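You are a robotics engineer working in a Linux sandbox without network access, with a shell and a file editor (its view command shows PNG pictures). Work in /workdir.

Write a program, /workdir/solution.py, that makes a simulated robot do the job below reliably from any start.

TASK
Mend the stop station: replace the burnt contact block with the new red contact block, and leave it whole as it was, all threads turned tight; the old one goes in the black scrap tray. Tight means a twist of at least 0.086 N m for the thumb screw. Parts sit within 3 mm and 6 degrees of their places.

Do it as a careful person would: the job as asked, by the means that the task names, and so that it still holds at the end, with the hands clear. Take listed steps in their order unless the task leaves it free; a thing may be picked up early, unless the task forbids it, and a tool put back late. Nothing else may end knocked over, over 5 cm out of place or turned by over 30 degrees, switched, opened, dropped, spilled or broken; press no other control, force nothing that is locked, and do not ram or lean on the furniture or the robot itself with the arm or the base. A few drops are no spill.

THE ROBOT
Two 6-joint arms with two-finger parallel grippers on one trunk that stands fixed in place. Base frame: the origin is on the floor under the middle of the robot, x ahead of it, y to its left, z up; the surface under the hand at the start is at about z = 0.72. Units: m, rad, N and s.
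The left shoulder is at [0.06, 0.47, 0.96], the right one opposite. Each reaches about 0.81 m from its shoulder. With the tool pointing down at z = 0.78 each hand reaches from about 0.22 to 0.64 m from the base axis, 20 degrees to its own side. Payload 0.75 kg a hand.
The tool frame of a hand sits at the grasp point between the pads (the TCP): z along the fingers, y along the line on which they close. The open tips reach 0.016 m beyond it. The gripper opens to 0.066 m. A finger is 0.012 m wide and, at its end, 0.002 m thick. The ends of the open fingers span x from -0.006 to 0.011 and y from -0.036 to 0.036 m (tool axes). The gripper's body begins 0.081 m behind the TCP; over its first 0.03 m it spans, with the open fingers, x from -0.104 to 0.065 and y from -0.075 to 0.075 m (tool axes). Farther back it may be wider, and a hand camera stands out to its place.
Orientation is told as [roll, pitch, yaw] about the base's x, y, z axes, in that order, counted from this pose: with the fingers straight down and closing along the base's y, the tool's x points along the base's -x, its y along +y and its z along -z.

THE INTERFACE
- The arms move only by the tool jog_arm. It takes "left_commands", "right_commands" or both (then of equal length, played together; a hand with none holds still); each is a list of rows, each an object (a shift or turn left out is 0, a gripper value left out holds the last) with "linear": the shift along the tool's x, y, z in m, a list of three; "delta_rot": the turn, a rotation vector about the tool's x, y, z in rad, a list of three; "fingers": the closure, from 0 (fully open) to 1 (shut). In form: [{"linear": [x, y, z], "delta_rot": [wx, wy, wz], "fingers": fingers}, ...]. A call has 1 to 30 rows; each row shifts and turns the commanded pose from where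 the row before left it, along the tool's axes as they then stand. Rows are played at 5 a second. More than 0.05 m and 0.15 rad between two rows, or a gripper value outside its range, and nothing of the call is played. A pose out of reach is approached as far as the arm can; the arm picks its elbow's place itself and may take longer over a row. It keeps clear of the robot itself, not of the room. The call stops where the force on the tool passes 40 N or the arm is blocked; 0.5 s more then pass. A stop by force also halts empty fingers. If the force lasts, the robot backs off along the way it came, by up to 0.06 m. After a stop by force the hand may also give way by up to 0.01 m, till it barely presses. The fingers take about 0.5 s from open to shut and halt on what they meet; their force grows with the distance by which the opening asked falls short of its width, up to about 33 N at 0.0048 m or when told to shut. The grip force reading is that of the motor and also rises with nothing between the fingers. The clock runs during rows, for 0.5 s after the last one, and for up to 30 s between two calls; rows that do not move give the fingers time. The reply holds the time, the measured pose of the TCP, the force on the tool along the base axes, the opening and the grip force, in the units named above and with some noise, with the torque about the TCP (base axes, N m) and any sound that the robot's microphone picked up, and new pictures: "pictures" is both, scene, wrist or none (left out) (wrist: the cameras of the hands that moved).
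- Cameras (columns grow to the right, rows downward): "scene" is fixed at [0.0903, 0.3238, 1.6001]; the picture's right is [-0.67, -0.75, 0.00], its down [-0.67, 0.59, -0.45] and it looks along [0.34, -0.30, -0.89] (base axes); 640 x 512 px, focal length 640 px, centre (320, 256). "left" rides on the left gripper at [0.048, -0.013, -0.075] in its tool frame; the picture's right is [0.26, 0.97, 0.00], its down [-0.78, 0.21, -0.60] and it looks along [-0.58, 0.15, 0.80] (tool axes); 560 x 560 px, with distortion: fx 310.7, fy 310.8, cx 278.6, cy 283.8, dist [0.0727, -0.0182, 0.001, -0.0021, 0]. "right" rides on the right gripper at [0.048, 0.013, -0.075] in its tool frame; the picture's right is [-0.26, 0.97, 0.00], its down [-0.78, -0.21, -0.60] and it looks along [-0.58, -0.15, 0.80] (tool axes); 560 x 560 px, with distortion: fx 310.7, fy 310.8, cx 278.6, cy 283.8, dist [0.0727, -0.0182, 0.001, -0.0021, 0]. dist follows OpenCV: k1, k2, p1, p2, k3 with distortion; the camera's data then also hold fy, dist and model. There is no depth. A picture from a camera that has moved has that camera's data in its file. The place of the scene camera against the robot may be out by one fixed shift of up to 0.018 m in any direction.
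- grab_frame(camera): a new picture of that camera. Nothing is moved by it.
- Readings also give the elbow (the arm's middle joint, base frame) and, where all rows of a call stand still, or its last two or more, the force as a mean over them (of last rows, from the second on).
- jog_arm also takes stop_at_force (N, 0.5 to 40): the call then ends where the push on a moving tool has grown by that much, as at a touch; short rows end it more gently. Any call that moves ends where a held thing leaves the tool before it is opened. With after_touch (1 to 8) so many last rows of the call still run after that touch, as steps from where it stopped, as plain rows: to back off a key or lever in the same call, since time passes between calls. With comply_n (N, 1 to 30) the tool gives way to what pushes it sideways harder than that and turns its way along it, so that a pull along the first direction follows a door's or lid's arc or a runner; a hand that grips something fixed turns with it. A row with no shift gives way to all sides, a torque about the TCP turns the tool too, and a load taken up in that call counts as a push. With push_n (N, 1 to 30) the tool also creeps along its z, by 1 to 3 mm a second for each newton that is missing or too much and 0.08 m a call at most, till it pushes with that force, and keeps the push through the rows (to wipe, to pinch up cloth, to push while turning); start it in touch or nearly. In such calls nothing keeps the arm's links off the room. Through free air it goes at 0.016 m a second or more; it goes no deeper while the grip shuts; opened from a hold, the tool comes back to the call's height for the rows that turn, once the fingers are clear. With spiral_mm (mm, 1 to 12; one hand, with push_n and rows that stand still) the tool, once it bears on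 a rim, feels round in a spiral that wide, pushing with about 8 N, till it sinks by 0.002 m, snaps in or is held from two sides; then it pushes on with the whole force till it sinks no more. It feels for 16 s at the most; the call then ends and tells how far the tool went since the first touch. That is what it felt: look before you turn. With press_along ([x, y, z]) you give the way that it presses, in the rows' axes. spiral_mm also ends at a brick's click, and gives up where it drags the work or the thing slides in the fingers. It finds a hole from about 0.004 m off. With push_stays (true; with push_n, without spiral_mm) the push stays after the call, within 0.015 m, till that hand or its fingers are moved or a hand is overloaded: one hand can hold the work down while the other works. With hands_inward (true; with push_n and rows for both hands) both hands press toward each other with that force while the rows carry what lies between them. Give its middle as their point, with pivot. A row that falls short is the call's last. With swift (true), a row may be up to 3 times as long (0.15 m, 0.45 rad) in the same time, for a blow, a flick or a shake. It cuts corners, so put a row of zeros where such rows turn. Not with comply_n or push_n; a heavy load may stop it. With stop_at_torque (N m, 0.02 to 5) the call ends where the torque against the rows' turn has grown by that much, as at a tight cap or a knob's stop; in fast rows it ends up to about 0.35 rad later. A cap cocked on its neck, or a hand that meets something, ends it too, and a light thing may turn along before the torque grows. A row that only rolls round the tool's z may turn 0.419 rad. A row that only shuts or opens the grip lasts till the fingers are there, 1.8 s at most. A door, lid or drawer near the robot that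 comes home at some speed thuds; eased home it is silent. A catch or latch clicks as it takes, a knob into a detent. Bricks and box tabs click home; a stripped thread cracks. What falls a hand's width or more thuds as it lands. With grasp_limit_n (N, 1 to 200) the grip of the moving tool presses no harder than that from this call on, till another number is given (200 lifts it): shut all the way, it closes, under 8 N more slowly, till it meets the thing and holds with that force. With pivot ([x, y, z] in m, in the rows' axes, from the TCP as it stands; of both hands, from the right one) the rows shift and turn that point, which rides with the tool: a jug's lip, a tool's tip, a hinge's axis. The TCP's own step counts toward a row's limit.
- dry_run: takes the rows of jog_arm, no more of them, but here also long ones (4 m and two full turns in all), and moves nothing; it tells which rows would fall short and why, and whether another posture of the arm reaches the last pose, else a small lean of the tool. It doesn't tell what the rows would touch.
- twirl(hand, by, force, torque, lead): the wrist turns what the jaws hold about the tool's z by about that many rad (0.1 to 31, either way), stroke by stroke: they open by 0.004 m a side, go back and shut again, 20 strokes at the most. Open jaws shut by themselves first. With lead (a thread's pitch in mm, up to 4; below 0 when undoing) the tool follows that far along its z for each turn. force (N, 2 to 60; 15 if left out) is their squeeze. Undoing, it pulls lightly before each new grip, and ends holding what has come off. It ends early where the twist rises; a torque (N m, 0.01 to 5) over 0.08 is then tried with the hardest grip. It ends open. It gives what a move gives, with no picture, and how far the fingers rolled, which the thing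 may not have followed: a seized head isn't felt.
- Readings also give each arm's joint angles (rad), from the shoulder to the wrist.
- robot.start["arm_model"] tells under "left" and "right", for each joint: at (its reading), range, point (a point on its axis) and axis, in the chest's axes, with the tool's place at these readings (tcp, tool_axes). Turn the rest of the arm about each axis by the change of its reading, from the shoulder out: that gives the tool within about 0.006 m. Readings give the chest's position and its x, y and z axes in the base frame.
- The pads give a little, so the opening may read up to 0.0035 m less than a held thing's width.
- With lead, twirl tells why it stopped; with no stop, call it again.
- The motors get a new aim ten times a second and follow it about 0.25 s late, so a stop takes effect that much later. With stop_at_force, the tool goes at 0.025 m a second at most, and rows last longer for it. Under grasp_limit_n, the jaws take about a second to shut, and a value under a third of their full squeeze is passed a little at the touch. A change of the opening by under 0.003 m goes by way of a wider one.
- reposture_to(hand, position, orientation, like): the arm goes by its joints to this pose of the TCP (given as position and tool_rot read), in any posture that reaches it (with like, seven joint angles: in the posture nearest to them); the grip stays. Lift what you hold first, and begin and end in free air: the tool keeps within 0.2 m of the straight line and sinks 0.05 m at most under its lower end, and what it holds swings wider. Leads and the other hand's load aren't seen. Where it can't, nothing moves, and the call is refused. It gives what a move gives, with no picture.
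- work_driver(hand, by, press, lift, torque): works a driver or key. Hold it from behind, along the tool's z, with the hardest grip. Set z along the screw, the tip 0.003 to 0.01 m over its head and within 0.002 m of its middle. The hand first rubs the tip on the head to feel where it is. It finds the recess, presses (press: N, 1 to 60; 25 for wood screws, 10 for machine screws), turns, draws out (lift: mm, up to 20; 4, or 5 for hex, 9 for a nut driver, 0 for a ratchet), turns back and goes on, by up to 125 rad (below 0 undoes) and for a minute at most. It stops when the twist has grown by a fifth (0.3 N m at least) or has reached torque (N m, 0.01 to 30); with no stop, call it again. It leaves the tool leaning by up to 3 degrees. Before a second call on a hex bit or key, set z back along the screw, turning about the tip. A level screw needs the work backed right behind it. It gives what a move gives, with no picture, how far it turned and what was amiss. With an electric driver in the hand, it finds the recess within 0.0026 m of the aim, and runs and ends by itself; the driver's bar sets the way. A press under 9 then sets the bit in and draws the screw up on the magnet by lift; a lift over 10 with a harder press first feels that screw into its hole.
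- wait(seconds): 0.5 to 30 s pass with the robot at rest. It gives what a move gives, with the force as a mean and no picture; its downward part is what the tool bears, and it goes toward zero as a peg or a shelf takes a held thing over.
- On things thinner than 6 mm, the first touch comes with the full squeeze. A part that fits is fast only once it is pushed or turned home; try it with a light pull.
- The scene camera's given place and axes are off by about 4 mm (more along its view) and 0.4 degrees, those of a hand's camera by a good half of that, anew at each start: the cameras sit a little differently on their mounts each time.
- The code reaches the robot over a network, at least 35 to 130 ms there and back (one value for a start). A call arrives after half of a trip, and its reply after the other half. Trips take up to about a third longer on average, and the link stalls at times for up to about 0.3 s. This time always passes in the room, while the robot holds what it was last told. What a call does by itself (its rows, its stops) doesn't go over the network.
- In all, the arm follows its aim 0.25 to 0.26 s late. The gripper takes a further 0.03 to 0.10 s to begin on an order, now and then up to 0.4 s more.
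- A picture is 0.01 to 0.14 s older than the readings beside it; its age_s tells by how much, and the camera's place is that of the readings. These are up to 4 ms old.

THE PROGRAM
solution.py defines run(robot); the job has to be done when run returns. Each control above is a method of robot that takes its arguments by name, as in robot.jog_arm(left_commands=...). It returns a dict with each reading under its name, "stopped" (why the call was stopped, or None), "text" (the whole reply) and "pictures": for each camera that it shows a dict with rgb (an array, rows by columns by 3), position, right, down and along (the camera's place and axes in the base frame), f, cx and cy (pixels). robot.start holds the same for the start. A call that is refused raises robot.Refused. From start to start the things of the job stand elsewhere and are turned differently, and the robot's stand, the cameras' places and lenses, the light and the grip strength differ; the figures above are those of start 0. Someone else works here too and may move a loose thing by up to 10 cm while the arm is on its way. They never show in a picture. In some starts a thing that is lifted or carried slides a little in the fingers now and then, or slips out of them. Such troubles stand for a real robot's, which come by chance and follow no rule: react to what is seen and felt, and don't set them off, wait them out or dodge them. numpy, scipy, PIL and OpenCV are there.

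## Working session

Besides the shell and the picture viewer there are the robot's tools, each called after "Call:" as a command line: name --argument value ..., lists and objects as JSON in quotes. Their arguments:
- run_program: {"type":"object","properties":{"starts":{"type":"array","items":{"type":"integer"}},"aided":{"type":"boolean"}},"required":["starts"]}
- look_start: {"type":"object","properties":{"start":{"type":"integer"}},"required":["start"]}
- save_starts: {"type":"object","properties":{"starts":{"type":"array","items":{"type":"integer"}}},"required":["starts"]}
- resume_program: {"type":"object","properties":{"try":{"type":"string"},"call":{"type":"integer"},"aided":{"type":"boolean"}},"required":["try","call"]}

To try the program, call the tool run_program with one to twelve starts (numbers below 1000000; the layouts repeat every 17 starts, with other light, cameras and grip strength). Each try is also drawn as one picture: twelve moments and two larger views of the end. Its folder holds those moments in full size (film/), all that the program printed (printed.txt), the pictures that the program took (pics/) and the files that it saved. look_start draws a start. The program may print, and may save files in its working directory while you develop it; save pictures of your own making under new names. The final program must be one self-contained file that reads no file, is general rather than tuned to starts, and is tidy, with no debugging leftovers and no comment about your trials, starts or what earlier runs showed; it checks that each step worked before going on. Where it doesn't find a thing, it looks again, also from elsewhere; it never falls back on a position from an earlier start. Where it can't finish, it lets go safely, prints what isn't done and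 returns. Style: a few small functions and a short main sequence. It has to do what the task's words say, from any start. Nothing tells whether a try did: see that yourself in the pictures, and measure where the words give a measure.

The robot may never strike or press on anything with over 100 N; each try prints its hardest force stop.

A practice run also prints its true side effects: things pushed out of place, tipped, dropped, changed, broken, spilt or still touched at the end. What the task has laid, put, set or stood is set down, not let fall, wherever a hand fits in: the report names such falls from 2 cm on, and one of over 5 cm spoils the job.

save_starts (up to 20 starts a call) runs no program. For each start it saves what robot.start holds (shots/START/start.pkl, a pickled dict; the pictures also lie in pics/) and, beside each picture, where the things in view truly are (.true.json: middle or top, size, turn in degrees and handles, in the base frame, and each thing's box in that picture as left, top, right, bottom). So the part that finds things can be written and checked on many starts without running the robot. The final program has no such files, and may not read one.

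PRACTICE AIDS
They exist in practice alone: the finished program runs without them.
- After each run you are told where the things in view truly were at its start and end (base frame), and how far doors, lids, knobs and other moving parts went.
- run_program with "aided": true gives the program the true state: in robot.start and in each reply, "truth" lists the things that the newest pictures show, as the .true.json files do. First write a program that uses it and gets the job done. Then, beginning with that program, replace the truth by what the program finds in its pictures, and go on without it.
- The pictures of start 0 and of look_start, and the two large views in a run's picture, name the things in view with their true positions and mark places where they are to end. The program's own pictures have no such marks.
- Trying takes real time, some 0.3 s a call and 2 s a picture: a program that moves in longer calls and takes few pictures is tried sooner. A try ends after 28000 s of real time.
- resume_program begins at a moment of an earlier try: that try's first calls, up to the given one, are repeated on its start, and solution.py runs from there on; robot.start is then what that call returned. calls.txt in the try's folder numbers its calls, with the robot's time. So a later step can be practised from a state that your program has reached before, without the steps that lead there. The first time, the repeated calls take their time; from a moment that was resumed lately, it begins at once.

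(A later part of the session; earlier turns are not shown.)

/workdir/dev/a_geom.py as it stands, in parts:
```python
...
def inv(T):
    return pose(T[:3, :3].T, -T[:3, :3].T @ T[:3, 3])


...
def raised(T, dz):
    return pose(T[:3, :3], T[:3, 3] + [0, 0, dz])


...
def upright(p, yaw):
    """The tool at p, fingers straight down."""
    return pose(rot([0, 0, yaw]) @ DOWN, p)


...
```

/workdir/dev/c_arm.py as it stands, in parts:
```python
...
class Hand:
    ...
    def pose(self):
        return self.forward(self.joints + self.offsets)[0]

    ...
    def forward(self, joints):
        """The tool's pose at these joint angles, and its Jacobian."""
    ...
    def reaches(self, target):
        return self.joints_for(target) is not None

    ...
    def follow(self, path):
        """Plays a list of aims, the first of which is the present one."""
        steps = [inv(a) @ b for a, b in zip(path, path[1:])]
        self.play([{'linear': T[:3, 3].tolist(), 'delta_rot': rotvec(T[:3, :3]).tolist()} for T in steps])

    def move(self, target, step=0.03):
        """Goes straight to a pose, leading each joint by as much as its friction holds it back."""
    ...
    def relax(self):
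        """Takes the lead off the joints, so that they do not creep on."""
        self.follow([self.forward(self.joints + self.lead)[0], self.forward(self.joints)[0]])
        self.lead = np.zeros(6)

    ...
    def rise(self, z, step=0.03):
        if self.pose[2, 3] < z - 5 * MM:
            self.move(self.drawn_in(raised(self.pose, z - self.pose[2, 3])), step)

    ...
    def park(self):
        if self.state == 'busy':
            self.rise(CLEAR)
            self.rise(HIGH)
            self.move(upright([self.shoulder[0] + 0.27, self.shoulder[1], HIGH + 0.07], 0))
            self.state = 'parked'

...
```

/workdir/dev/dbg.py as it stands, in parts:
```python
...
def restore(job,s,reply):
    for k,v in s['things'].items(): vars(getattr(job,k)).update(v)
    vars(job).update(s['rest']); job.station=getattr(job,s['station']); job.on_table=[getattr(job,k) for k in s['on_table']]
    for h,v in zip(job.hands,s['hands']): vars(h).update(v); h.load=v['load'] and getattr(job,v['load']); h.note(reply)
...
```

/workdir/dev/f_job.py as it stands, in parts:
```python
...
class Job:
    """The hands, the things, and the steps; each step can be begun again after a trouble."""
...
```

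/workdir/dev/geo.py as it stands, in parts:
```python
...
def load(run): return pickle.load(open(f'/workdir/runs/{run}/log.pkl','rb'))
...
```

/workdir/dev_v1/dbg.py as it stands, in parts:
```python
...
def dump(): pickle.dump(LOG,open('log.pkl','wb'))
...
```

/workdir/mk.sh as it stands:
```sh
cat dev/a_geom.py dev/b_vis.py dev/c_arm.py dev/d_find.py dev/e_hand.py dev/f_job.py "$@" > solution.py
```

```bash
cd /workdir; cat > dev/x_fr.py <<'E'

def run(robot):
    src='030_start220'
    now=robot.start; robot.start=pickle.load(open(f'/workdir/runs/{src}/log.pkl','rb'))['start']
    job=Job(robot); restore(job,dict(pickle.load(open(f'/workdir/runs/{src}/log.pkl','rb'))['states'])[15],now)
    h=job.left; h.load=job.lid; h.hold=inv(upright([0,0,.075],0)@pose(p=[-.003,0,0])); h.state='busy'
    rec=[]
    def sweep(tag):
        q0=h.joints.copy(); a=q0.copy()
        for j,amp in ((0,.004),(1,.004),(2,.004),(3,.002),(4,.002)):
            for d in [1]*6+[-1]*10+[1]*10+[-1]*6:
                b=a.copy(); b[j]+=d*amp
                h.follow([h.forward(a)[0],h.forward(b)[0]]); a=b
                r=h.reply; rec.append((tag,j,a-q0,h.joints.copy(),r['left_ft_force'],r['left_wrist_torque'],h.forward(h.joints)[1]))
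    h.move(raised(job.base.place,.09)@inv(h.hold),.01); h.relax(); sweep('far')
    h.move(raised(job.base.place,.09)@inv(h.hold)@pose(p=[0,0,0]),.01)
    T=h.pose; T[:2,3]=[.33,.17]; h.move(T,.01); h.relax(); sweep('near')
    pickle.dump(rec,open('fr.pkl','wb'))
E
sh mk.sh dev/dbg.py dev/x_fr.py
```

```text
(no output)
```

Call:
resume_program --try "030_start220" --call 636

```text
start 220: the program ran to its end; ended at 1443 s after 325 calls; force stops 0; side effects: station start is still touched; picture: runs/031_start220/film.png
truly, at the start (base frame, m): stop station base middle [0.407, 0.041, 0.741], turned -97.0 degrees; stop station lid middle [0.406, 0.032, 0.764], turned -97.0 degrees; red contact block middle [0.319, -0.095, 0.735], turned -65.0 degrees; red button head middle [0.412, 0.081, 0.789], turned -97.0 degrees; green button head middle [0.406, 0.032, 0.784], turned -97.0 degrees; blue button head middle [0.399, -0.018, 0.784], turned -97.0 degrees; thumb screw middle [0.392, 0.129, 0.762], turned -97.0 degrees; thumb screw middle [0.444, 0.123, 0.762], turned -97.0 degrees; thumb screw middle [0.368, -0.059, 0.762], turned -97.0 degrees; thumb screw middle [0.419, -0.066, 0.762], turned -97.0 degrees; black scrap tray top [0.406, -0.185, 0.724], turned -97.0 degrees; black scrap tray middle [0.406, -0.185, 0.732], turned -97.0 degrees; screw stand middle [0.42, 0.195, 0.744], turned -90.0 degrees; flash button middle [0.592, -0.09, 0.772], slid to -0.0 (shut 0.0, open 0.004); tester lid clamp middle [0.671, -0.218, 0.817], turned to 90.0 degrees (shut 0.0, open 90.0); test button middle [0.592, -0.04, 0.772], slid to -0.0 (shut 0.0, open 0.004)
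truly, at the end (base frame, m): stop station base middle [0.39, 0.042, 0.741], turned -98.0 degrees; white shield plate middle [0.387, 0.032, 0.763], turned -101.0 degrees; stop station lid middle [0.322, 0.181, 0.842], turned -99.0 degrees; red contact block middle [0.402, 0.114, 0.735], turned -88.0 degrees; red button head middle [0.33, 0.23, 0.867], turned -99.0 degrees; green button head middle [0.322, 0.181, 0.862], turned -99.0 degrees; blue button head middle [0.314, 0.131, 0.861], turned -99.0 degrees; thumb screw middle [0.312, 0.279, 0.839], turned -110.0 degrees; thumb screw middle [0.281, 0.091, 0.84], turned -95.0 degrees; thumb screw middle [0.332, 0.082, 0.84], turned -97.0 degrees; burnt contact block middle [0.408, -0.184, 0.739], turned 130.0 degrees; black scrap tray top [0.407, -0.185, 0.724], turned -97.0 degrees; screw stand middle [0.42, 0.195, 0.744], turned -90.0 degrees; circuit board middle [0.58, 0.13, 0.729], turned -86.0 degrees; small white cup middle [0.58, 0.35, 0.759], turned -90.0 degrees; battery pack middle [0.62, 0.25, 0.731], turned -80.0 degrees
truly, parts that move: flash button slides from 0 (shut) to 4 (open) mm: -0 at the start, -0 to -0 on the way, -0 at the end; tester lid clamp turns from 0 (shut) to 90 (open) degrees: 90 at the start, 90 to 90 on the way, 90 at the end; test button slides from 0 (shut) to 4 (open) mm: -0 at the start, -0 to -0 on the way, -0 at the end; tester lid turns from 0 (shut) to 100 (open) degrees: -0 at the start, -0 to -0 on the way, -0 at the end; sprung pin bed slides from 0 (shut) to 1 (open) mm: -0 at the start, -0 to -0 on the way, -0 at the end
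```

```bash
cd /workdir; cat > tmp/fr.py <<'E'
import pickle,numpy as np,cv2
np.set_printoptions(precision=1,suppress=True,linewidth=200)
rec=pickle.load(open('runs/031_start220/fr.pkl','rb'))
im=np.full((800,1500,3),255,np.uint8)
for row,tag in enumerate(('far','near')):
    R=[r for r in rec if r[0]==tag]; q0=R[0][3]
    print(tag,np.round(q0*100))
    for j in range(5):
        S=[r for r in R if r[1]==j]
        a=np.array([r[2][j] for r in S])*1e3; q=np.array([r[3][j]-q0[j] for r in S])*1e3
        tau=np.array([(r[6].T@np.r_[r[4],r[5]])[j] for r in S])
        print(j,'lag',a-q); print('  tau*10',tau*10)
        o=np.array([150+300*j,200+400*row])
        cv2.polylines(im,[np.int32(np.c_[a,-q]*5+o)],False,(0,0,255))
        cv2.polylines(im,[np.int32(np.c_[a-q,tau*10]*[5,3]+o+[0,80])],False,(255,0,0))
        for p in np.int32(np.c_[a,-q]*5+o): cv2.circle(im,tuple(p),2,(0,0,0))
cv2.imwrite('tmp/m.png',im)
E
python3 tmp/fr.py
```

```text
far [ 93.  82.  88.  -5. 149. -78.]
0 lag [ 4.   7.8  6.6  7.8  7.6  7.8  3.4 -0.1  0.5 -0.2  1.3 -0.2  0.6  1.5  2.   1.9  6.5  8.3  8.2  7.2  8.   7.8  8.4  7.   8.2  6.4  1.3 -2.  -1.6 -0.8 -0.1  0.2]
  tau*10 [-5.5 -6.2  3.1 -2.  -3.4 -3.3 -1.9  7.  -0.1  5.4  2.2 -1.   3.7  2.2  4.1  6.1 -6.8 -0.6  0.7 -0.5 -7.3 -4.2 -0.5 -1.3 -0.2  3.5 -3.1  4.6  5.6 -0.6  2.2  5.4]
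1 lag [ -0.7   4.    3.1   6.5   1.1   8.3  -1.2  -7.3  -9.5 -14.8 -17.2 -20.2 -23.8 -28.6 -32.4 -34.1 -29.  -24.2 -19.3 -15.2 -12.5  -9.   -3.5  -1.4   1.5   5.8   0.6  -3.6  -7.4 -12.1 -16.7 -18. ]
  tau*10 [-1.5 36.8 33.3 16.4 37.7  9.4 39.2 -0.2 37.8 40.5 45.1  1.7 17.2 11.5 46.  12.8  9.4 21.  20.  13.7 23.7 12.6 -1.2 44.2 28.4  1.3 19.5 11.5 23.2  4.8 32.  39.7]
2 lag [ 7.1  5.8 -0.7 -1.5  3.8  5.6  3.5  0.1  6.3  2.7 -0.9 -1.3 -4.1  1.3 -1.   1.7  6.8  5.8 12.1 14.8  8.2  8.8 13.1 13.4  8.4  3.1  3.9  3.8 -3.4 -2.4  4.2  2.3]
  tau*10 [  1.8 -36.1 -17.7   3.2 -26.8  -5.5  10.9  39.8  11.2 -11.   28.6  -1.3  32.7  42.3   9.1  45.2  16.3 -30.   43.   -0.3 -31.1  19.3 -26.9   3.4 -29.6  13.5  43.   28.1  -8.3  40.1  47.9  41.5]
3 lag [-2.1 -0.1  1.9  2.5  5.9 -2.7 -4.7 -6.7 -8.7 -3.6 -3.5 -5.5 -7.5 -9.5 -0.  -2.  -0.   2.  -0.4  1.6  2.2  1.3  2.6  4.6  1.7 -0.7 -2.7 -4.7 -3.7 -4.4 -3.6 -5.6]
  tau*10 [-0.3  0.4  0.5 -2.4  0.8  0.6  0.1  0.7  0.8  0.1 -0.3  1.6  1.1  2.9 -0.9  1.3 -0.5 -0.5 -0.8 -0.6 -2.6 -2.2 -1.   0.1 -0.7  0.9  0.3 -1.4 -0.8 -0.4  2.1  0.5]
4 lag [ 1.7  3.4  6.   5.8  5.   9.3  2.6 -0.1 -4.9 -4.8 -4.2 -2.8  3.2  1.8 -0.9  5.3  7.3  7.8  9.5 11.2  4.1  2.2  9.2 -2.8 -0.9  1.1 -1.2 -3.5  0.6 -1.5 -3.8 -2.4]
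  tau*10 [ -1.    0.  -18.  -16.6  -2.8  -6.4  12.2   9.   24.1   6.1   1.1  -8.9 -20.  -17.4   4.2 -16.5  -3.5  -0.5  -1.9  -0.7   1.8  14.8  -6.5  26.6  -0.5  -3.4  -2.2  13.3 -10.3  -7.6   9.1  -0.8]
near [ 86.  28. 181.  -6. 108. -86.]
0 lag [ 4.   5.5  5.   2.7  3.5  6.3  1.9 -0.4  0.7  0.4 -1.5  1.5 -1.7  0.8  0.9 -0.9  3.6  7.1 11.5  9.1  7.4  8.3 10.3  7.4  7.5  9.4  5.4  4.7  3.2  1.4  1.7 -0.6]
  tau*10 [-2.5 -0.7 -0.8 -2.5  0.1 -0.2  1.2  1.1  0.4  2.5  0.5  3.8  0.8 -2.1  3.8  2.7  2.8 -2.  -2.3 -0.8  2.  -1.3  3.3  2.   0.1 -1.7 -0.4  2.1 -0.7 -0.5  4.9  0.6]
1 lag [10.2 14.  18.1 17.7 19.3 22.5 17.5 13.3 10.3  6.1  1.4 -3.  -6.3 -5.  -8.6 -6.1 -2.   2.8  7.3 11.5 14.9 18.6 19.9 19.  17.6 21.2 17.  13.3  8.9  4.7  0.5 -3. ]
  tau*10 [17.1  9.2 12.  13.6 12.4  5.9 11.8 16.6 20.4 20.  27.  16.8 32.7 27.  33.  29.1 23.9 19.4 23.4 13.6 12.6  5.9  7.6  7.1 18.2  5.2 14.6 16.2 18.8 18.5 21.5 22.5]
2 lag [ -0.7  -4.4  -2.   -0.3  -1.2  -0.3  -4.4  -8.6 -10.7 -11.7 -13.5 -11.7 -10.9  -7.9  -9.  -11.3  -7.2  -1.9   1.5   0.2  -0.7  -3.8   1.5  -1.3   2.4  -3.3  -8.9 -10.5 -12.8 -14.3 -12.6 -14.2]
  tau*10 [-25.4 -24.9 -13.  -11.4 -26.2 -24.9  -5.   26.9  29.4  16.5  24.4  21.3  32.9  33.5  10.7  32.1   3.3 -18.9  -8.1 -21.1 -19.2   2.4 -20.2 -22.  -16.7 -17.3   6.2  32.3  29.7  27.2  21.1  27.3]
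3 lag [ -0.3   1.7   2.8  -2.8  -0.8   0.3  -1.   -3.   -5.   -6.4  -8.4 -10.4 -12.4  -6.8  -7.4  -9.4  -9.1  -7.1  -5.1  -3.1   0.5   2.5  -4.8  -2.8  -3.4  -1.4  -3.4  -5.4  -7.4  -0.5  -5.7  -7.7]
  tau*10 [ 0.8  1.6  0.1  2.1  1.8 -1.8 -0.8 -0.3  0.4  1.4 -0.2  0.8  1.9  1.6  1.   1.1  2.7  2.8  0.6  0.5  1.3 -0.1  0.5 -1.2 -0.5 -0.4 -1.7 -2.4  0.2 -2.1  0.4  0.7]
4 lag [ 5.5  2.   5.9  7.9  4.3  6.3  4.4  2.4 -0.   5.1  3.4  0.9 -0.2  2.3 -0.  -2.2  1.3  3.3  5.2  7.3  4.3  6.   8.   7.1  9.1  5.1  0.9  3.3  1.1 -1.  -2.4 -4.9]
  tau*10 [ -3.   -5.4  -3.   -9.2  -3.6  -8.5  -8.    3.5   3.1  -3.9  -4.1   6.3   5.2   1.4   2.3   9.2  -1.2  -0.3  -6.   -6.4  -1.7  -2.  -11.3  -3.   -8.4  -0.   11.5  -4.4   0.8   5.5   6.   11.9]
```

View /workdir/tmp/m.png

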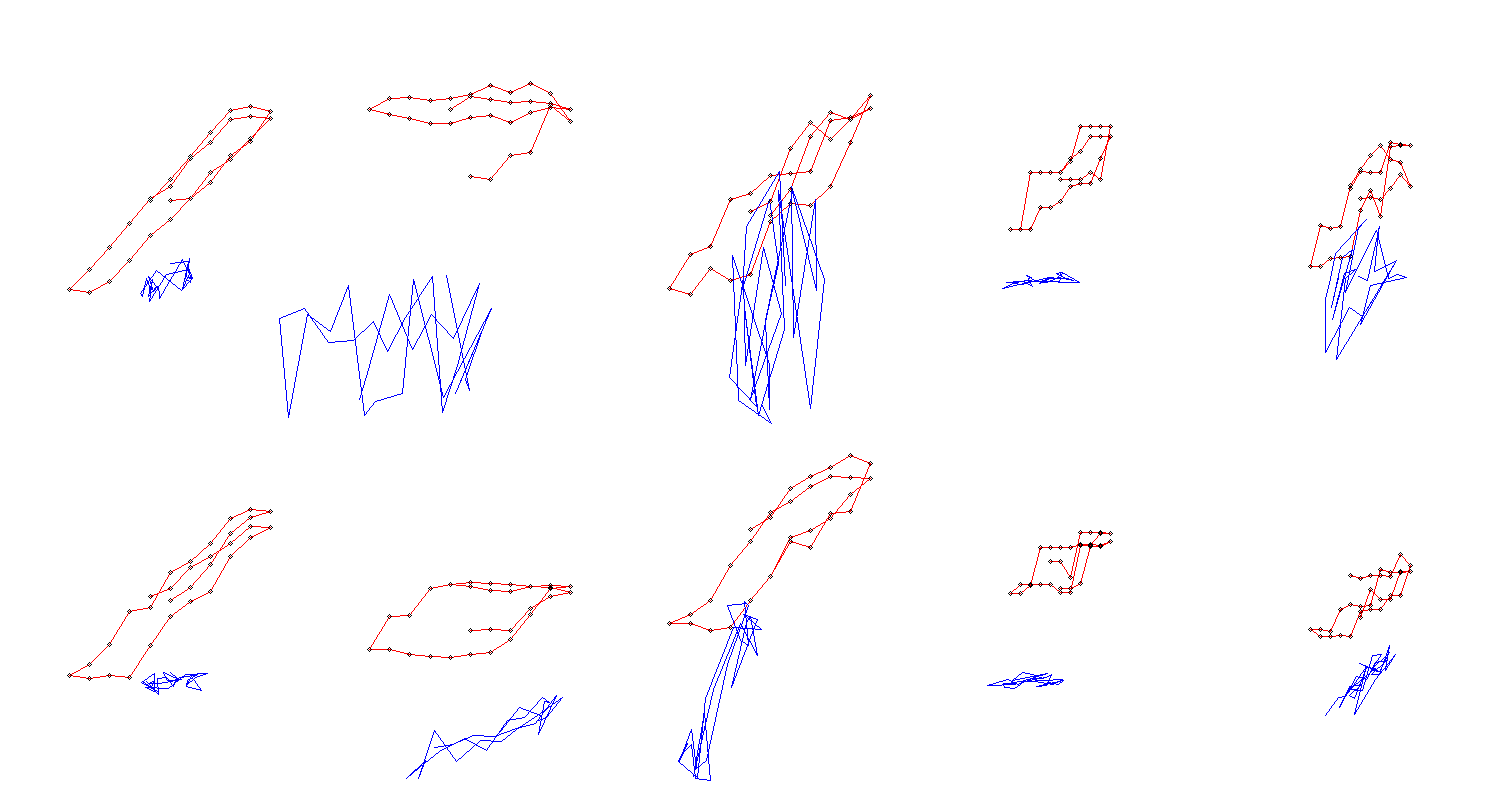

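```bash
cd /workdir; cat > dev/x_fr.py <<'E'

def bands(h,tag,z):
    for d in (.28,.36,.44,.5,.55):
        b=-.9 if h.side=='left' else .9
        T=upright([h.shoulder[0]+d*np.cos(b),h.shoulder[1]+d*np.sin(b),z],b-.8)
        if not h.reaches(T): continue
        h.move(T,.015); h.relax(); q0=h.joints.copy(); a=q0.copy(); lags=[]
        for s in (-1,1,-1,1,-1,1):
            b=q0+s*np.array([.015,.035,.03,.015,.015,.015])
            h.follow([h.forward(a+(b-a)*t)[0] for t in np.linspace(0,1,8)]); a=b; lags.append(a-h.joints)
        h.follow([h.forward(a)[0],h.forward(q0)[0]])
        l=np.array(lags)[1:]; D=(l[0::2].mean(0)-l[1::2].mean(0))/2
        print(tag,h.side,d,np.round(q0[1:3],2),np.round(D*1e3,1))
def run(robot):
    if robot.start['t']>1:
        src='030_start220'
        now=robot.start; robot.start=pickle.load(open(f'/workdir/runs/{src}/log.pkl','rb'))['start']
        job=Job(robot); restore(job,dict(pickle.load(open(f'/workdir/runs/{src}/log.pkl','rb'))['states'])[15],now)
        h=job.left; h.load=job.lid; h.state='busy'; h.rise(.88,.01); bands(h,'lid',.88)
    else:
        job=Job(robot)
        for h in job.hands: h.park()
        for h in job.hands: bands(h,'free',.88); h.park()
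E
sh mk.sh dev/dbg.py dev/x_fr.py
```

```text
(no output)
```

Call:
resume_program --try "030_start220" --call 636

```text
start 220: the program ran to its end; ended at 1239 s after 46 calls; force stops 0; side effects: station start is still touched; picture: runs/032_start220/film.png
truly, at the start (base frame, m): stop station base middle [0.407, 0.041, 0.741], turned -97.0 degrees; stop station lid middle [0.406, 0.032, 0.764], turned -97.0 degrees; red contact block middle [0.319, -0.095, 0.735], turned -65.0 degrees; red button head middle [0.412, 0.081, 0.789], turned -97.0 degrees; green button head middle [0.406, 0.032, 0.784], turned -97.0 degrees; blue button head middle [0.399, -0.018, 0.784], turned -97.0 degrees; thumb screw middle [0.392, 0.129, 0.762], turned -97.0 degrees; thumb screw middle [0.444, 0.123, 0.762], turned -97.0 degrees; thumb screw middle [0.368, -0.059, 0.762], turned -97.0 degrees; thumb screw middle [0.419, -0.066, 0.762], turned -97.0 degrees; black scrap tray top [0.406, -0.185, 0.724], turned -97.0 degrees; black scrap tray middle [0.406, -0.185, 0.732], turned -97.0 degrees; screw stand middle [0.42, 0.195, 0.744], turned -90.0 degrees; flash button middle [0.592, -0.09, 0.772], slid to -0.0 (shut 0.0, open 0.004); tester lid clamp middle [0.671, -0.218, 0.817], turned to 90.0 degrees (shut 0.0, open 90.0); test button middle [0.592, -0.04, 0.772], slid to -0.0 (shut 0.0, open 0.004)
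truly, at the end (base frame, m): stop station base middle [0.39, 0.042, 0.741], turned -98.0 degrees; white shield plate middle [0.387, 0.032, 0.763], turned -101.0 degrees; stop station lid middle [0.394, 0.049, 0.834], turned -96.0 degrees; red contact block middle [0.402, 0.114, 0.735], turned -88.0 degrees; red button head middle [0.4, 0.099, 0.858], turned -96.0 degrees; green button head middle [0.394, 0.049, 0.854], turned -97.0 degrees; blue button head middle [0.388, -0.001, 0.854], turned -96.0 degrees; thumb screw middle [0.379, 0.146, 0.831], turned -107.0 degrees; thumb screw middle [0.357, -0.043, 0.833], turned -92.0 degrees; thumb screw middle [0.409, -0.049, 0.833], turned -94.0 degrees; burnt contact block middle [0.408, -0.184, 0.739], turned 130.0 degrees; black scrap tray top [0.407, -0.185, 0.724], turned -97.0 degrees; screw stand middle [0.42, 0.195, 0.744], turned -90.0 degrees; test button middle [0.592, -0.04, 0.772], slid to -0.0 (shut 0.0, open 0.004); flash button middle [0.592, -0.09, 0.772], slid to -0.0 (shut 0.0, open 0.004); black scrap tray middle [0.407, -0.185, 0.732], turned -97.0 degrees
truly, parts that move: flash button slides from 0 (shut) to 4 (open) mm: -0 at the start, -0 to -0 on the way, -0 at the end; tester lid clamp turns from 0 (shut) to 90 (open) degrees: 90 at the start, 90 to 90 on the way, 90 at the end; test button slides from 0 (shut) to 4 (open) mm: -0 at the start, -0 to -0 on the way, -0 at the end
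lid left 0.28 [-0.07  2.29] [ 3.2 10.2  9.   3.6  3.6 -5.1]
lid left 0.36 [0.16 1.98] [ 1.3 11.5  8.8  3.1  3.   0.3]
lid left 0.44 [0.39 1.62] [ 2.5 14.4  8.5  4.3  3.3  3.5]
lid left 0.5 [0.58 1.3 ] [ 3.7 15.9 10.   2.   1.6  3.2]
lid left 0.55 [0.76 0.95] [ 2.3 17.7  9.7  3.6  2.2  3.8]
```

Call:
run_program --starts '[220,129,0]' --aided true

```text
start 220: the program ran to its end; ended at 192 s after 99 calls; force stops 0; side effects: none; picture: runs/033_start220/film.png
truly, at the start (base frame, m): stop station base middle [0.407, 0.041, 0.741], turned -97.0 degrees; stop station lid middle [0.406, 0.032, 0.764], turned -97.0 degrees; red contact block middle [0.319, -0.095, 0.735], turned -65.0 degrees; red button head middle [0.412, 0.081, 0.789], turned -97.0 degrees; green button head middle [0.406, 0.032, 0.784], turned -97.0 degrees; blue button head middle [0.399, -0.018, 0.784], turned -97.0 degrees; thumb screw middle [0.392, 0.129, 0.762], turned -97.0 degrees; thumb screw middle [0.444, 0.123, 0.762], turned -97.0 degrees; thumb screw middle [0.368, -0.059, 0.762], turned -97.0 degrees; thumb screw middle [0.419, -0.066, 0.762], turned -97.0 degrees; black scrap tray top [0.406, -0.185, 0.724], turned -97.0 degrees; black scrap tray middle [0.406, -0.185, 0.732], turned -97.0 degrees; screw stand middle [0.42, 0.195, 0.744], turned -90.0 degrees; flash button middle [0.592, -0.09, 0.772], slid to -0.0 (shut 0.0, open 0.004); tester lid clamp middle [0.671, -0.218, 0.817], turned to 90.0 degrees (shut 0.0, open 90.0); test button middle [0.592, -0.04, 0.772], slid to -0.0 (shut 0.0, open 0.004)
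truly, at the end (base frame, m): stop station base middle [0.407, 0.041, 0.741], turned -97.0 degrees; stop station lid middle [0.406, 0.032, 0.764], turned -97.0 degrees; red contact block middle [0.319, -0.095, 0.735], turned -65.0 degrees; red button head middle [0.412, 0.081, 0.789], turned -97.0 degrees; green button head middle [0.406, 0.032, 0.784], turned -97.0 degrees; blue button head middle [0.399, -0.018, 0.784], turned -97.0 degrees; thumb screw middle [0.392, 0.129, 0.762], turned -97.0 degrees; thumb screw middle [0.444, 0.123, 0.762], turned -97.0 degrees; thumb screw middle [0.368, -0.059, 0.762], turned -97.0 degrees; thumb screw middle [0.419, -0.066, 0.762], turned -97.0 degrees; black scrap tray top [0.406, -0.185, 0.724], turned -97.0 degrees; small white cup middle [0.58, 0.35, 0.759], turned -90.0 degrees; screw stand middle [0.42, 0.195, 0.744], turned -90.0 degrees; black scrap tray middle [0.406, -0.185, 0.732], turned -97.0 degrees
truly, parts that move: flash button slides from 0 (shut) to 4 (open) mm: -0 at the start, -0 to -0 on the way, -0 at the end; tester lid clamp turns from 0 (shut) to 90 (open) degrees: 90 at the start, 90 to 90 on the way, 90 at the end; test button slides from 0 (shut) to 4 (open) mm: -0 at the start, -0 to -0 on the way, -0 at the end
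free left 0.28 [-0.05  2.3 ] [ 1.9  7.3  9.1  2.   1.6 -1.5]
free left 0.36 [0.16 1.97] [ 2.9 10.2  8.5  3.8  1.9  2. ]
free left 0.44 [0.39 1.62] [ 2.8 13.3  6.5 -0.1  2.8  2.5]
free left 0.5 [0.58 1.29] [ 3.9 14.   8.1 -0.5  2.3  4. ]
free left 0.55 [0.77 0.94] [ 2.4 14.9  6.8  2.9 -0.1  3.6]
free right 0.28 [-0.06  2.29] [5.5 9.4 7.8 2.  3.8 4. ]
free right 0.36 [0.16 1.98] [ 2.7 12.6  5.6  1.5  4.3  0.6]
free right 0.44 [0.39 1.61] [ 3.6 15.5  4.4  2.6  5.3  3.5]
free right 0.5 [0.57 1.3 ] [ 2.  14.3  9.4  4.   2.7  1.1]
free right 0.55 [0.77 0.94] [ 2.5 15.7  6.7  2.1  1.3  2.5]

start 129: the program ran to its end; ended at 186 s after 98 calls; force stops 0; side effects: none; picture: runs/033_start129/film.png
truly, at the start (base frame, m): stop station base middle [0.393, 0.01, 0.741], turned -71.0 degrees; stop station lid middle [0.396, 0.001, 0.764], turned -71.0 degrees; red contact block middle [0.259, -0.221, 0.735], turned 104.0 degrees; red button head middle [0.38, 0.049, 0.789], turned -71.0 degrees; green button head middle [0.396, 0.001, 0.784], turned -71.0 degrees; blue button head middle [0.412, -0.046, 0.784], turned -71.0 degrees; thumb screw middle [0.341, 0.083, 0.762], turned -71.0 degrees; thumb screw middle [0.39, 0.1, 0.762], turned -71.0 degrees; thumb screw middle [0.402, -0.097, 0.762], turned -71.0 degrees; thumb screw middle [0.451, -0.08, 0.762], turned -71.0 degrees; black scrap tray top [0.405, -0.192, 0.724], turned -104.0 degrees; screw stand middle [0.37, 0.195, 0.744], turned -90.0 degrees; tester lid clamp middle [0.621, -0.218, 0.817], turned to 90.0 degrees (shut 0.0, open 90.0); black scrap tray middle [0.405, -0.192, 0.732], turned -104.0 degrees; circuit board middle [0.53, 0.13, 0.729], turned -86.0 degrees; test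 button middle [0.542, -0.04, 0.772], slid to -0.0 (shut 0.0, open 0.004)
truly, at the end (base frame, m): stop station base middle [0.393, 0.01, 0.741], turned -71.0 degrees; stop station lid middle [0.396, 0.001, 0.764], turned -71.0 degrees; red contact block middle [0.259, -0.221, 0.735], turned 104.0 degrees; red button head middle [0.38, 0.049, 0.789], turned -71.0 degrees; green button head middle [0.396, 0.001, 0.784], turned -71.0 degrees; blue button head middle [0.412, -0.046, 0.784], turned -71.0 degrees; thumb screw middle [0.341, 0.083, 0.762], turned -71.0 degrees; thumb screw middle [0.39, 0.1, 0.762], turned -71.0 degrees; thumb screw middle [0.402, -0.097, 0.762], turned -71.0 degrees; thumb screw middle [0.451, -0.08, 0.762], turned -71.0 degrees; black scrap tray top [0.405, -0.192, 0.724], turned -104.0 degrees; small white cup middle [0.53, 0.35, 0.759], turned -90.0 degrees; water bottle middle [0.63, 0.51, 0.826], turned -70.0 degrees; screw stand middle [0.37, 0.195, 0.744], turned -90.0 degrees; black scrap tray middle [0.405, -0.192, 0.732], turned -104.0 degrees; green cup nest middle [0.705, -0.615, 0.857], turned -90.0 degrees
truly, parts that move: tester lid clamp turns from 0 (shut) to 90 (open) degrees: 90 at the start, 90 to 90 on the way, 90 at the end; test button slides from 0 (shut) to 4 (open) mm: -0 at the start, -0 to -0 on the way, -0 at the end; flash button slides from 0 (shut) to 4 (open) mm: -0 at the start, -0 to -0 on the way, -0 at the end; tester lid turns from 0 (shut) to 100 (open) degrees: -0 at the start, -0 to -0 on the way, -0 at the end
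free left 0.28 [-0.06  2.3 ] [4.1 9.2 5.8 2.1 2.4 2.9]
free left 0.36 [0.17 1.97] [ 3.6 10.1  7.7  0.   0.4  2.3]
free left 0.44 [0.39 1.62] [ 2.4 12.9  7.7  1.4  0.2  1.4]
free left 0.5 [0.57 1.31] [ 3.1 16.7  4.9  1.9  3.3  5.1]
free left 0.55 [0.77 0.95] [ 2.5 14.2  8.3  2.   1.   4.5]
free right 0.28 [-0.05  2.3 ] [2.3 9.8 6.2 3.2 3.3 1.3]
free right 0.36 [0.17 1.96] [ 1.7 13.6  7.   2.   2.7 -1. ]
free right 0.44 [0.39 1.62] [ 1.4 14.6  5.4  1.4  4.7  3.3]
free right 0.5 [0.58 1.29] [ 2.4 16.2  6.8  2.9  3.3  3.7]
free right 0.55 [0.77 0.95] [ 2.6 17.4  3.4  0.8  4.2  4.4]

start 0: the program ran to its end; ended at 186 s after 98 calls; force stops 0; side effects: none; picture: runs/033_start0/film.png
truly, at the start (base frame, m): stop station base middle [0.372, 0.187, 0.741], turned -113.0 degrees; stop station lid middle [0.368, 0.179, 0.764], turned -113.0 degrees; red contact block middle [0.361, -0.006, 0.735], turned -170.0 degrees; red button head middle [0.387, 0.225, 0.789], turned -113.0 degrees; green button head middle [0.368, 0.179, 0.784], turned -113.0 degrees; blue button head middle [0.349, 0.133, 0.784], turned -113.0 degrees; thumb screw middle [0.381, 0.277, 0.762], turned -113.0 degrees; thumb screw middle [0.429, 0.257, 0.762], turned -113.0 degrees; thumb screw middle [0.308, 0.101, 0.762], turned -113.0 degrees; thumb screw middle [0.356, 0.081, 0.762], turned -113.0 degrees; black scrap tray top [0.459, -0.04, 0.724], turned -104.0 degrees; screw stand middle [0.42, 0.345, 0.744], turned -90.0 degrees; circuit board middle [0.58, 0.28, 0.729], turned -86.0 degrees; small white cup middle [0.58, 0.5, 0.759], turned -90.0 degrees; battery pack middle [0.62, 0.4, 0.731], turned -80.0 degrees; hex key middle [0.655, 0.24, 0.722],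 turned -85.0 degrees
truly, at the end (base frame, m): stop station base middle [0.372, 0.187, 0.741], turned -113.0 degrees; stop station lid middle [0.368, 0.179, 0.764], turned -113.0 degrees; red contact block middle [0.361, -0.006, 0.735], turned -170.0 degrees; red button head middle [0.387, 0.225, 0.789], turned -113.0 degrees; green button head middle [0.368, 0.179, 0.784], turned -113.0 degrees; blue button head middle [0.349, 0.133, 0.784], turned -113.0 degrees; thumb screw middle [0.381, 0.277, 0.762], turned -113.0 degrees; thumb screw middle [0.429, 0.257, 0.762], turned -113.0 degrees; thumb screw middle [0.308, 0.101, 0.762], turned -113.0 degrees; thumb screw middle [0.356, 0.081, 0.762], turned -113.0 degrees; black scrap tray top [0.459, -0.04, 0.724], turned -104.0 degrees; screw stand middle [0.42, 0.345, 0.744], turned -90.0 degrees; small white cup middle [0.58, 0.5, 0.759], turned -90.0 degrees; lid middle [0.68, 0.66, 0.93], turned -70.0 degrees; battery pack middle [0.62, 0.4, 0.731], turned -80.0 degrees
truly, parts that move: flash button slides from 0 (shut) to 4 (open) mm: -0 at the start, -0 to -0 on the way, -0 at the end; test button slides from 0 (shut) to 4 (open) mm: -0 at the start, -0 to -0 on the way, -0 at the end; tester lid clamp turns from 0 (shut) to 90 (open) degrees: 90 at the start, 90 to 90 on the way, 90 at the end; tester lid turns from 0 (shut) to 100 (open) degrees: -0 at the start, -0 to -0 on the way, -0 at the end
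free left 0.28 [-0.05  2.3 ] [4.1 9.5 7.4 2.4 3.3 3.5]
free left 0.36 [0.17 1.97] [ 2.9 10.1 11.1  2.3  1.   1.9]
free left 0.44 [0.38 1.63] [ 2.9 15.6  7.   2.7  3.2  3. ]
free left 0.5 [0.58 1.29] [ 2.4 16.   7.8  2.7  2.5  2.4]
free left 0.55 [0.76 0.95] [ 0.7 18.   3.1  1.1  3.7  0.7]
free right 0.28 [-0.05  2.3 ] [2.5 9.  9.1 4.6 2.8 0.4]
free right 0.36 [0.17 1.96] [ 1.5  9.2 10.1  3.8  0.8  1.4]
free right 0.44 [0.39 1.62] [ 2.1 15.2  6.7  2.5  3.3  1.9]
free right 0.5 [0.57 1.28] [ 2.  14.2 10.3  4.2  1.1  1.5]
free right 0.55 [0.76 0.96] [ 0.9 14.3  9.9  3.6  0.8  2.7]
```

```bash
cd /workdir; for d in runs/032* runs/033*; do echo $d; grep -E "^(lid|free)" $d/printed.txt; done
```

```text
runs/032_start220
lid left 0.28 [-0.07  2.29] [ 3.2 10.2  9.   3.6  3.6 -5.1]
lid left 0.36 [0.16 1.98] [ 1.3 11.5  8.8  3.1  3.   0.3]
lid left 0.44 [0.39 1.62] [ 2.5 14.4  8.5  4.3  3.3  3.5]
lid left 0.5 [0.58 1.3 ] [ 3.7 15.9 10.   2.   1.6  3.2]
lid left 0.55 [0.76 0.95] [ 2.3 17.7  9.7  3.6  2.2  3.8]
runs/033_start0
free left 0.28 [-0.05  2.3 ] [4.1 9.5 7.4 2.4 3.3 3.5]
free left 0.36 [0.17 1.97] [ 2.9 10.1 11.1  2.3  1.   1.9]
free left 0.44 [0.38 1.63] [ 2.9 15.6  7.   2.7  3.2  3. ]
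free left 0.5 [0.58 1.29] [ 2.4 16.   7.8  2.7  2.5  2.4]
free left 0.55 [0.76 0.95] [ 0.7 18.   3.1  1.1  3.7  0.7]
free right 0.28 [-0.05  2.3 ] [2.5 9.  9.1 4.6 2.8 0.4]
free right 0.36 [0.17 1.96] [ 1.5  9.2 10.1  3.8  0.8  1.4]
free right 0.44 [0.39 1.62] [ 2.1 15.2  6.7  2.5  3.3  1.9]
free right 0.5 [0.57 1.28] [ 2.  14.2 10.3  4.2  1.1  1.5]
free right 0.55 [0.76 0.96] [ 0.9 14.3  9.9  3.6  0.8  2.7]
runs/033_start129
free left 0.28 [-0.06  2.3 ] [4.1 9.2 5.8 2.1 2.4 2.9]
free left 0.36 [0.17 1.97] [ 3.6 10.1  7.7  0.   0.4  2.3]
free left 0.44 [0.39 1.62] [ 2.4 12.9  7.7  1.4  0.2  1.4]
free left 0.5 [0.57 1.31] [ 3.1 16.7  4.9  1.9  3.3  5.1]
free left 0.55 [0.77 0.95] [ 2.5 14.2  8.3  2.   1.   4.5]
free right 0.28 [-0.05  2.3 ] [2.3 9.8 6.2 3.2 3.3 1.3]
free right 0.36 [0.17 1.96] [ 1.7 13.6  7.   2.   2.7 -1. ]
free right 0.44 [0.39 1.62] [ 1.4 14.6  5.4  1.4  4.7  3.3]
free right 0.5 [0.58 1.29] [ 2.4 16.2  6.8  2.9  3.3  3.7]
free right 0.55 [0.77 0.95] [ 2.6 17.4  3.4  0.8  4.2  4.4]
runs/033_start220
free left 0.28 [-0.05  2.3 ] [ 1.9  7.3  9.1  2.   1.6 -1.5]
free left 0.36 [0.16 1.97] [ 2.9 10.2  8.5  3.8  1.9  2. ]
free left 0.44 [0.39 1.62] [ 2.8 13.3  6.5 -0.1  2.8  2.5]
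free left 0.5 [0.58 1.29] [ 3.9 14.   8.1 -0.5  2.3  4. ]
free left 0.55 [0.77 0.94] [ 2.4 14.9  6.8  2.9 -0.1  3.6]
free right 0.28 [-0.06  2.29] [5.5 9.4 7.8 2.  3.8 4. ]
free right 0.36 [0.16 1.98] [ 2.7 12.6  5.6  1.5  4.3  0.6]
free right 0.44 [0.39 1.61] [ 3.6 15.5  4.4  2.6  5.3  3.5]
free right 0.5 [0.57 1.3 ] [ 2.  14.3  9.4  4.   2.7  1.1]
free right 0.55 [0.77 0.94] [ 2.5 15.7  6.7  2.1  1.3  2.5]
```

```bash
cd /workdir; cat > tmp/drift.py <<'E'
import pickle,sys,numpy as np
for run in sys.argv[1:]:
    d=pickle.load(open(f'/workdir/runs/{run}/log.pkl','rb')); last=None; out=[]
    for k,l in enumerate(d['views']):
        t=[t for t in l['truth'] or [] if t['name']=='stop station base']
        if not t: continue
        p=np.r_[np.array(t[0]['centre'][:2])*1e3,t[0]['yaw']]
        if last is None: out.append('%s'%p)
        elif np.abs(p-last).max()>1.5: out.append('%s/%d%s %s'%(l['tag'][:9],k,l['side'][0],np.round(p-last).astype(int)))
        else: continue
        last=p
    print(run,'; '.join(out).replace('  ',' '))
E
python3 tmp/drift.py 030_start{129,166,184,202,92,220,148} 027_start{18,74,110} 026_start{0,3}; python3 tmp/reach2.py 2>&1 | cut -c1-200
```

```text
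030_start129 [393. 10. -71.]; undo/16l [-1 2 0]; undo/20l [-2 1 0]; undo/28l [-1 2 1]; undo/39r [-2 0 0]; undo/48r [ 0 -4 0]; lay_aside/60l [-2 2 0]; lay_aside/65l [-2 4 0]; tighten/117l [-2 0 0]; tighten/118l [0 2 0]; tighten/138r [ 0 -2 -1]; tighten/153r [-1 -2 -2]
030_start166 [387. 124. -93.]; undo/19l [-2 1 1]; undo/20l [-2 1 0]; undo/27l [-1 2 1]; undo/35l [-1 2 1]; undo/47l [-2 0 -1]; lay_aside/60l [-2 2 -1]; lay_aside/65l [-2 2 0]; pull_burn/74l [0 3 1]; tighten/101l [-2 0 0]; tighten/114l [-2 0 1]; tighten/116l [-2 0 0]; tighten/126l [-2 0 -1]; tighten/128l [-2 -5 -2]; tighten/129l [ 0 -2 0]; slide_sta/149l [23 -8 0]
030_start184 [364. 76. -91.]; undo/28l [-3 1 1]; undo/45r [-2 -3 -1]; undo/47r [-1 -2 0]; undo/51r [ 0 -2 0]; lay_aside/60l [-1 2 0]; lay_aside/65l [-2 3 0]; pull_burn/74l [0 2 1]; tighten/100l [-2 1 0]; tighten/105l [0 2 0]; tighten/123r [-1 -2 -1]; tighten/128r [-2 -2 -2]; tighten/131l [-2 0 0]; tighten/135l [-2 1 -1]; tighten/136l [-2 0 -1]
030_start202 [ 390. 136. -108.]; undo/30l [-2 0 1]; undo/36l [-3 1 -2]; undo/38l [-2 0 -1]; undo/45l [-2 0 -1]; lay_aside/60l [-4 3 -1]; pull_burn/74l [-1 2 1]; tighten/99l [-2 1 0]; tighten/109l [0 2 0]; tighten/124l [-2 -1 0]; tighten/134l [-1 2 -2]; slide_sta/147l [20 -9 5]
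030_start92 [320. 157. -87.]; undo/44l [-5 2 0]; undo/45l [-2 0 0]; undo/46l [-3 1 -1]; undo/47l [-2 1 -1]; undo/50l [-1 2 -1]; lay_aside/60l [-2 2 0]; pull_burn/74l [-1 2 0]; tighten/99l [-2 0 0]; tighten/103l [0 3 0]; tighten/113l [1 2 0]; tighten/115l [ 2 0 -1]; tighten/121l [-1 2 -1]; tighten/133l [-2 1 -1]; tighten/139l [-3 2 -2]
030_start220 [407. 41. -97.]; undo/15l [-2 0 0]; undo/16l [-1 2 1]; undo/36r [-2 0 0]; undo/40r [-2 -1 -1]; undo/44r [-2 -1 -1]; undo/45r [-2 -3 0]; undo/50r [-1 -2 -1]; lay_aside/60l [-3 3 0]; lay_aside/65l [-1 2 0]
030_start148 [ 394. 137. -107.]; undo/26l [-1 2 0]; undo/35l [ 0 -2 0]; undo/39l [-2 -1 0]; undo/46l [-2 0 -1]; undo/51l [-2 0 -1]; lay_aside/65l [-2 2 0]; pull_burn/74l [-1 2 1]
027_start18 [351. 75. -73.]; undo/37r [-2 0 -1]; undo/50r [-1 -2 0]; lay_aside/60l [-1 2 0]; pull_burn/74l [-2 1 0]; tighten/111l [-2 0 1]; tighten/115l [-1 2 -1]; tighten/124l [2 1 0]; tighten/135r [ 0 -3 -1]; tighten/143r [-2 0 -1]
027_start74 [ 460. 212. -127.]; draw_stat/20l [-26 -37 -22]; undo/23l [0 2 0]; lay_aside/69l [-3 2 1]; pull_burn/83l [-3 1 1]; tighten/113l [-2 0 1]; tighten/122l [-2 3 2]; tighten/127l [1 2 0]; tighten/145l [-2 1 -1]; tighten/150l [ 4 -3 2]; slide_sta/157l [34 30 16]
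027_start110 [ 465. 118. -109.]; draw_stat/20l [-6 3 -6]; undo/29l [-2 1 1]; undo/45l [-2 0 -1]; undo/49l [ 0 -2 0]; undo/59l [-2 0 -1]; lay_aside/69l [-3 3 0]; pull_burn/83l [-3 1 1]; tighten/126l [-1 2 1]; tighten/136l [-2 -1 -1]; tighten/149l [-2 0 -1]; slide_sta/158l [26 -8 7]
026_start0 [ 372. 187. -113.]; undo/14l [-2 2 1]; lay_aside/60l [-2 0 0]; lay_aside/65l [-2 1 -1]; pull_burn/74l [-3 -2 2]; scrap_bur/75l [-3 -5 0]; tighten/103l [-2 0 0]; tighten/111l [1 2 0]; tighten/135l [-1 1 -2]; tighten/138l [-1 2 -1]
026_start3 [457. 130. -63.]; draw_stat/30l [-29 27 -8]; undo/60l [ 0 -2 0]; undo/69l [-2 -1 -2]; lay_aside/79l [-2 1 0]; pull_burn/93l [-3 2 1]; tighten/125l [-1 2 0]; tighten/134l [-2 0 1]; tighten/143l [-3 2 -1]; tighten/152l [-2 0 -1]; tighten/153l [-2 0 -1]; tighten/156l [-2 -1 -1]; tighten/160l [-2 0 -2]; slide_sta/165l [ 51 -32 14]
 0 st (0.368 0.179) -113 | R blue 668 az   -3 | L burnt 405 green 424 | +screws L 443 488 R 623 625 | blk (0.36 -0.01) L 563 R 553 | tray (0.46 -0.04) L 648 R 587 | stand (0.42 0.345)
 1 st (0.353 0.066)  -73 | R blue 577 az  -49 | L burnt 436 green 499 | +screws L 583 597 R 528 570 | blk (0.46 0.07) L 570 R 669 | tray (0.41 -0.15) L 711 R 475 | stand (0.42 0.245)
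 2 st (0.375 0.035) -125 | R blue 545 az    3 | L burnt 519 green 537 | +screws L 552 598 R 503 499 | blk (0.32 -0.14) L 665 R 421 | tray (0.44 -0.16) L 738 R 486 | stand (0.42 0.195)
 3 st (0.461 0.122)  -63 | R blue 692 az  -65 | L burnt 470 green 531 | +screws L 612 629 R 650 698 | blk (0.33 0.21) L 378 R 730 | tray (0.50 -0.07) L 692 R 596 | stand (0.47 0.295)
 4 st (0.344 -0.028) -138 | R blue 477 az   17 | L burnt 563 green 573 | +screws L 577 625 R 443 427 | blk (0.41 0.12) L 494 R 681 | tray (0.34 -0.20) L 723 R 395 | stand (0.37 0.195)
 5 st (0.329 0.140)  -91 | R blue 621 az  -25 | L burnt 377 green 426 | +screws L 488 517 R 569 592 | blk (0.26 0.08) L 437 R 589 | tray (0.45 0.03) L 593 R 633 | stand (0.42 0.395)
 6 st (0.455 0.205) -127 | R blue 732 az    7 | L burnt 484 green 476 | +screws L 454 506 R 692 685 | blk (0.38 0.06) L 520 R 624 | tray (0.52 0.03) L 634 R 675 | stand (0.47 0.395)
 7 st (0.321 0.148)  -87 | R blue 626 az  -28 | L burnt 362 green 414 | +screws L 482 508 R 574 600 | blk (0.30 -0.07) L 592 R 466 | tray (0.45 0.10) L 537 R 697 | stand (0.42 0.345)
 8 st (0.462 0.109) -109 | R blue 657 az  -17 | L burnt 518 green 540 | +screws L 562 606 R 606 623 | blk (0.35 -0.08) L 623 R 481 | tray (0.46 -0.09) L 686 R 558 | stand (0.47 0.295)
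 9 st (0.335 -0.006)  -93 | R blue 496 az  -30 | L burnt 495 green 550 | +screws L 620 644 R 444 472 | blk (0.42 -0.09) L 661 R 524 | tray (0.43 -0.19) L 752 R 465 | stand (0.37 0.195)
10 st (0.396 0.001)  -71 | R blue 551 az  -59 | L burnt 513 green 577 | +screws L 663 675 R 506 552 | blk (0.26 -0.22) L 719 R 319 | tray (0.41 -0.19) L 747 R 443 | stand (0.37 0.195)
11 st (0.410 0.068) -101 | R blue 596 az  -24 | L burnt 495 green 533 | +screws L 578 615 R 544 567 | blk (0.39 -0.10) L 655 R 496 | tray (0.48 -0.12) L 728 R 544 | stand (0.47 0.245)
12 st (0.391 0.129) -107 | R blue 636 az  -13 | L burnt 447 green 475 | +screws L 507 548 R 586 598 | blk (0.36 -0.04) L 590 R 526 | tray (0.46 -0.10) L 700 R 543 | stand (0.42 0.295)
13 st (0.386 0.115)  -93 | R blue 625 az  -28 | L burnt 438 green 482 | +screws L 537 569 R 573 599 | blk (0.47 0.15) L 517 R 747 | tray (0.51 -0.03) L 671 R 634 | stand (0.47 0.345)
14 st (0.364 0.067)  -91 | R blue 574 az  -31 | L burnt 454 green 505 | +screws L 569 597 R 522 550 | blk (0.49 0.20) L 510 R 796 | tray (0.49 -0.05) L 672 R 601 | stand (0.47 0.295)
15 st (0.387 0.127) -108 | R blue 632 az  -12 | L burnt 446 green 474 | +screws L 505 547 R 583 594 | blk (0.35 0.32) L 327 R 844 | tray (0.53 0.04) L 638 R 693 | stand (0.47 0.345)
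16 st (0.406 0.032)  -97 | R blue 566 az  -30 | L burnt 513 green 558 | +screws L 613 645 R 514 542 | blk (0.32 -0.10) L 622 R 456 | tray (0.41 -0.18) L 741 R 448 | stand (0.42 0.195)
```

```bash
cd /workdir; awk '/STEP 7/,0' runs/030_start36/log.txt | cut -c1-200 | head -32; cat runs/030_start36/printed.txt | cut -c1-300
```

```text
 626.0 STEP 7 survey [] real 662 cpu 31
 652.8 STEP 8 lay_aside ['lid'] real 682 cpu 32
 665.4   look 57 l lid 0.90 [ 0.6 -0.5  1.2  0.6 -0.1  0.1] at [0.37  0.032 0.721] -125 true [0.368, 0.033, 0.764] -126.0 tilt 0 screw -12
 668.4   look 58 l lid 0.92 [ 0.2 -0.2 -0.1 -0.  -0.  -0. ] at [0.37  0.031 0.72 ] -125 true [0.368, 0.033, 0.764] -126.0 tilt 0 screw -12
 676.2   look 59 l lid 0.90 [-0.  -0.1  0.   0.   0.1  0. ] at [0.37  0.031 0.721] -125 true [0.368, 0.033, 0.764] -126.0 tilt 0 screw -12
 677.4   grasp left lid gap 29.5 off [-0.6 -1.1 -0.5 -0.1  0.2 -0. ] lean 0
 682.6   held 60 l lid 0.87 [-0.1 -0.5 -0.3 -0.4 -0.1  0.1] gap 29.5 true [0.365, 0.037, 0.815] -126.0 tilt 1 screw -8
 682.6   cheapest lid [0.416 0.316] -170 cost 0.295 of 4909
 687.2     ! left  stopped in row 19 (left hand): the held thing left the tool; the commanded pose is now the measured one
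 687.2 TROUBLE the left hand was stopped in row 19 (left hand): the held thing left the tool; the commanded pose is now the measured one
 699.8   spot 61 lid False  true [0.388, 0.158, 0.779] -155.0 tilt 29 screw -15
 707.5   spot 62 lid False  true [0.388, 0.158, 0.779] -155.0 tilt 29 screw -15
 716.6   spot 63 lid False  true [0.388, 0.158, 0.779] -155.0 tilt 29 screw -2
 723.6   spot scene lid False  true [0.388, 0.158, 0.779] -155.0 tilt 29 screw -2
 738.1   spot 64 lid False  true [0.388, 0.158, 0.779] -155.0 tilt 29 screw -1
 746.6   spot 65 lid False  true [0.388, 0.158, 0.779] -155.0 tilt 29 screw -7
 754.9   spot 66 lid False  true [0.388, 0.158, 0.779] -155.0 tilt 29 screw -15
 759.9   spot 67 lid False  true [0.388, 0.158, 0.779] -155.0 tilt 29 screw -2
 765.6   spot 68 lid False  true [0.388, 0.158, 0.779] -155.0 tilt 29 screw -15
 773.6   spot 69 lid False  true [0.388, 0.158, 0.779] -155.0 tilt 29 screw -1
 780.0   spot 70 lid False  true [0.388, 0.158, 0.779] -155.0 tilt 29 screw -1
 780.0 TROUBLE the lid is nowhere to be seen
 795.1   spot 71 lid False  true [0.388, 0.158, 0.779] -155.0 tilt 29 screw -15
 802.7   spot 72 lid False  true [0.388, 0.158, 0.779] -155.0 tilt 29 screw -15
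 811.8   spot 73 lid False  true [0.388, 0.158, 0.779] -155.0 tilt 29 screw -2
 819.4   spot scene lid False  true [0.388, 0.158, 0.779] -155.0 tilt 29 screw -2
 834.5   spot 74 lid False  true [0.388, 0.158, 0.779] -155.0 tilt 29 screw -1
 842.4   spot 75 lid False  true [0.388, 0.158, 0.779] -155.0 tilt 29 screw -7
 850.7   spot 76 lid False  true [0.388, 0.158, 0.779] -155.0 tilt 29 screw -15
 855.8   spot 77 lid False  true [0.388, 0.158, 0.779] -155.0 tilt 29 screw -2
 861.4   spot 78 lid False  true [0.388, 0.158, 0.779] -155.0 tilt 29 screw -15
 868.6   spot 79 lid False  true [0.388, 0.158, 0.779] -155.0 tilt 29 screw -1
Trouble: the left hand was stopped in row 19 (left hand): the held thing left the tool; the commanded pose is now the measured one
Trouble: the lid is nowhere to be seen
Trouble: the lid is nowhere to be seen
Trouble: the lid is nowhere to be seen
Trouble: the lid is nowhere to be seen
Not done: take the lid off; take the plate off; find the burnt block; pull the burnt block; put the burnt block in the tray; fit the new block; put the plate back; put the lid back; tighten a screw; tighten a screw; tighten a screw; tighten a screw; slide the station back
```

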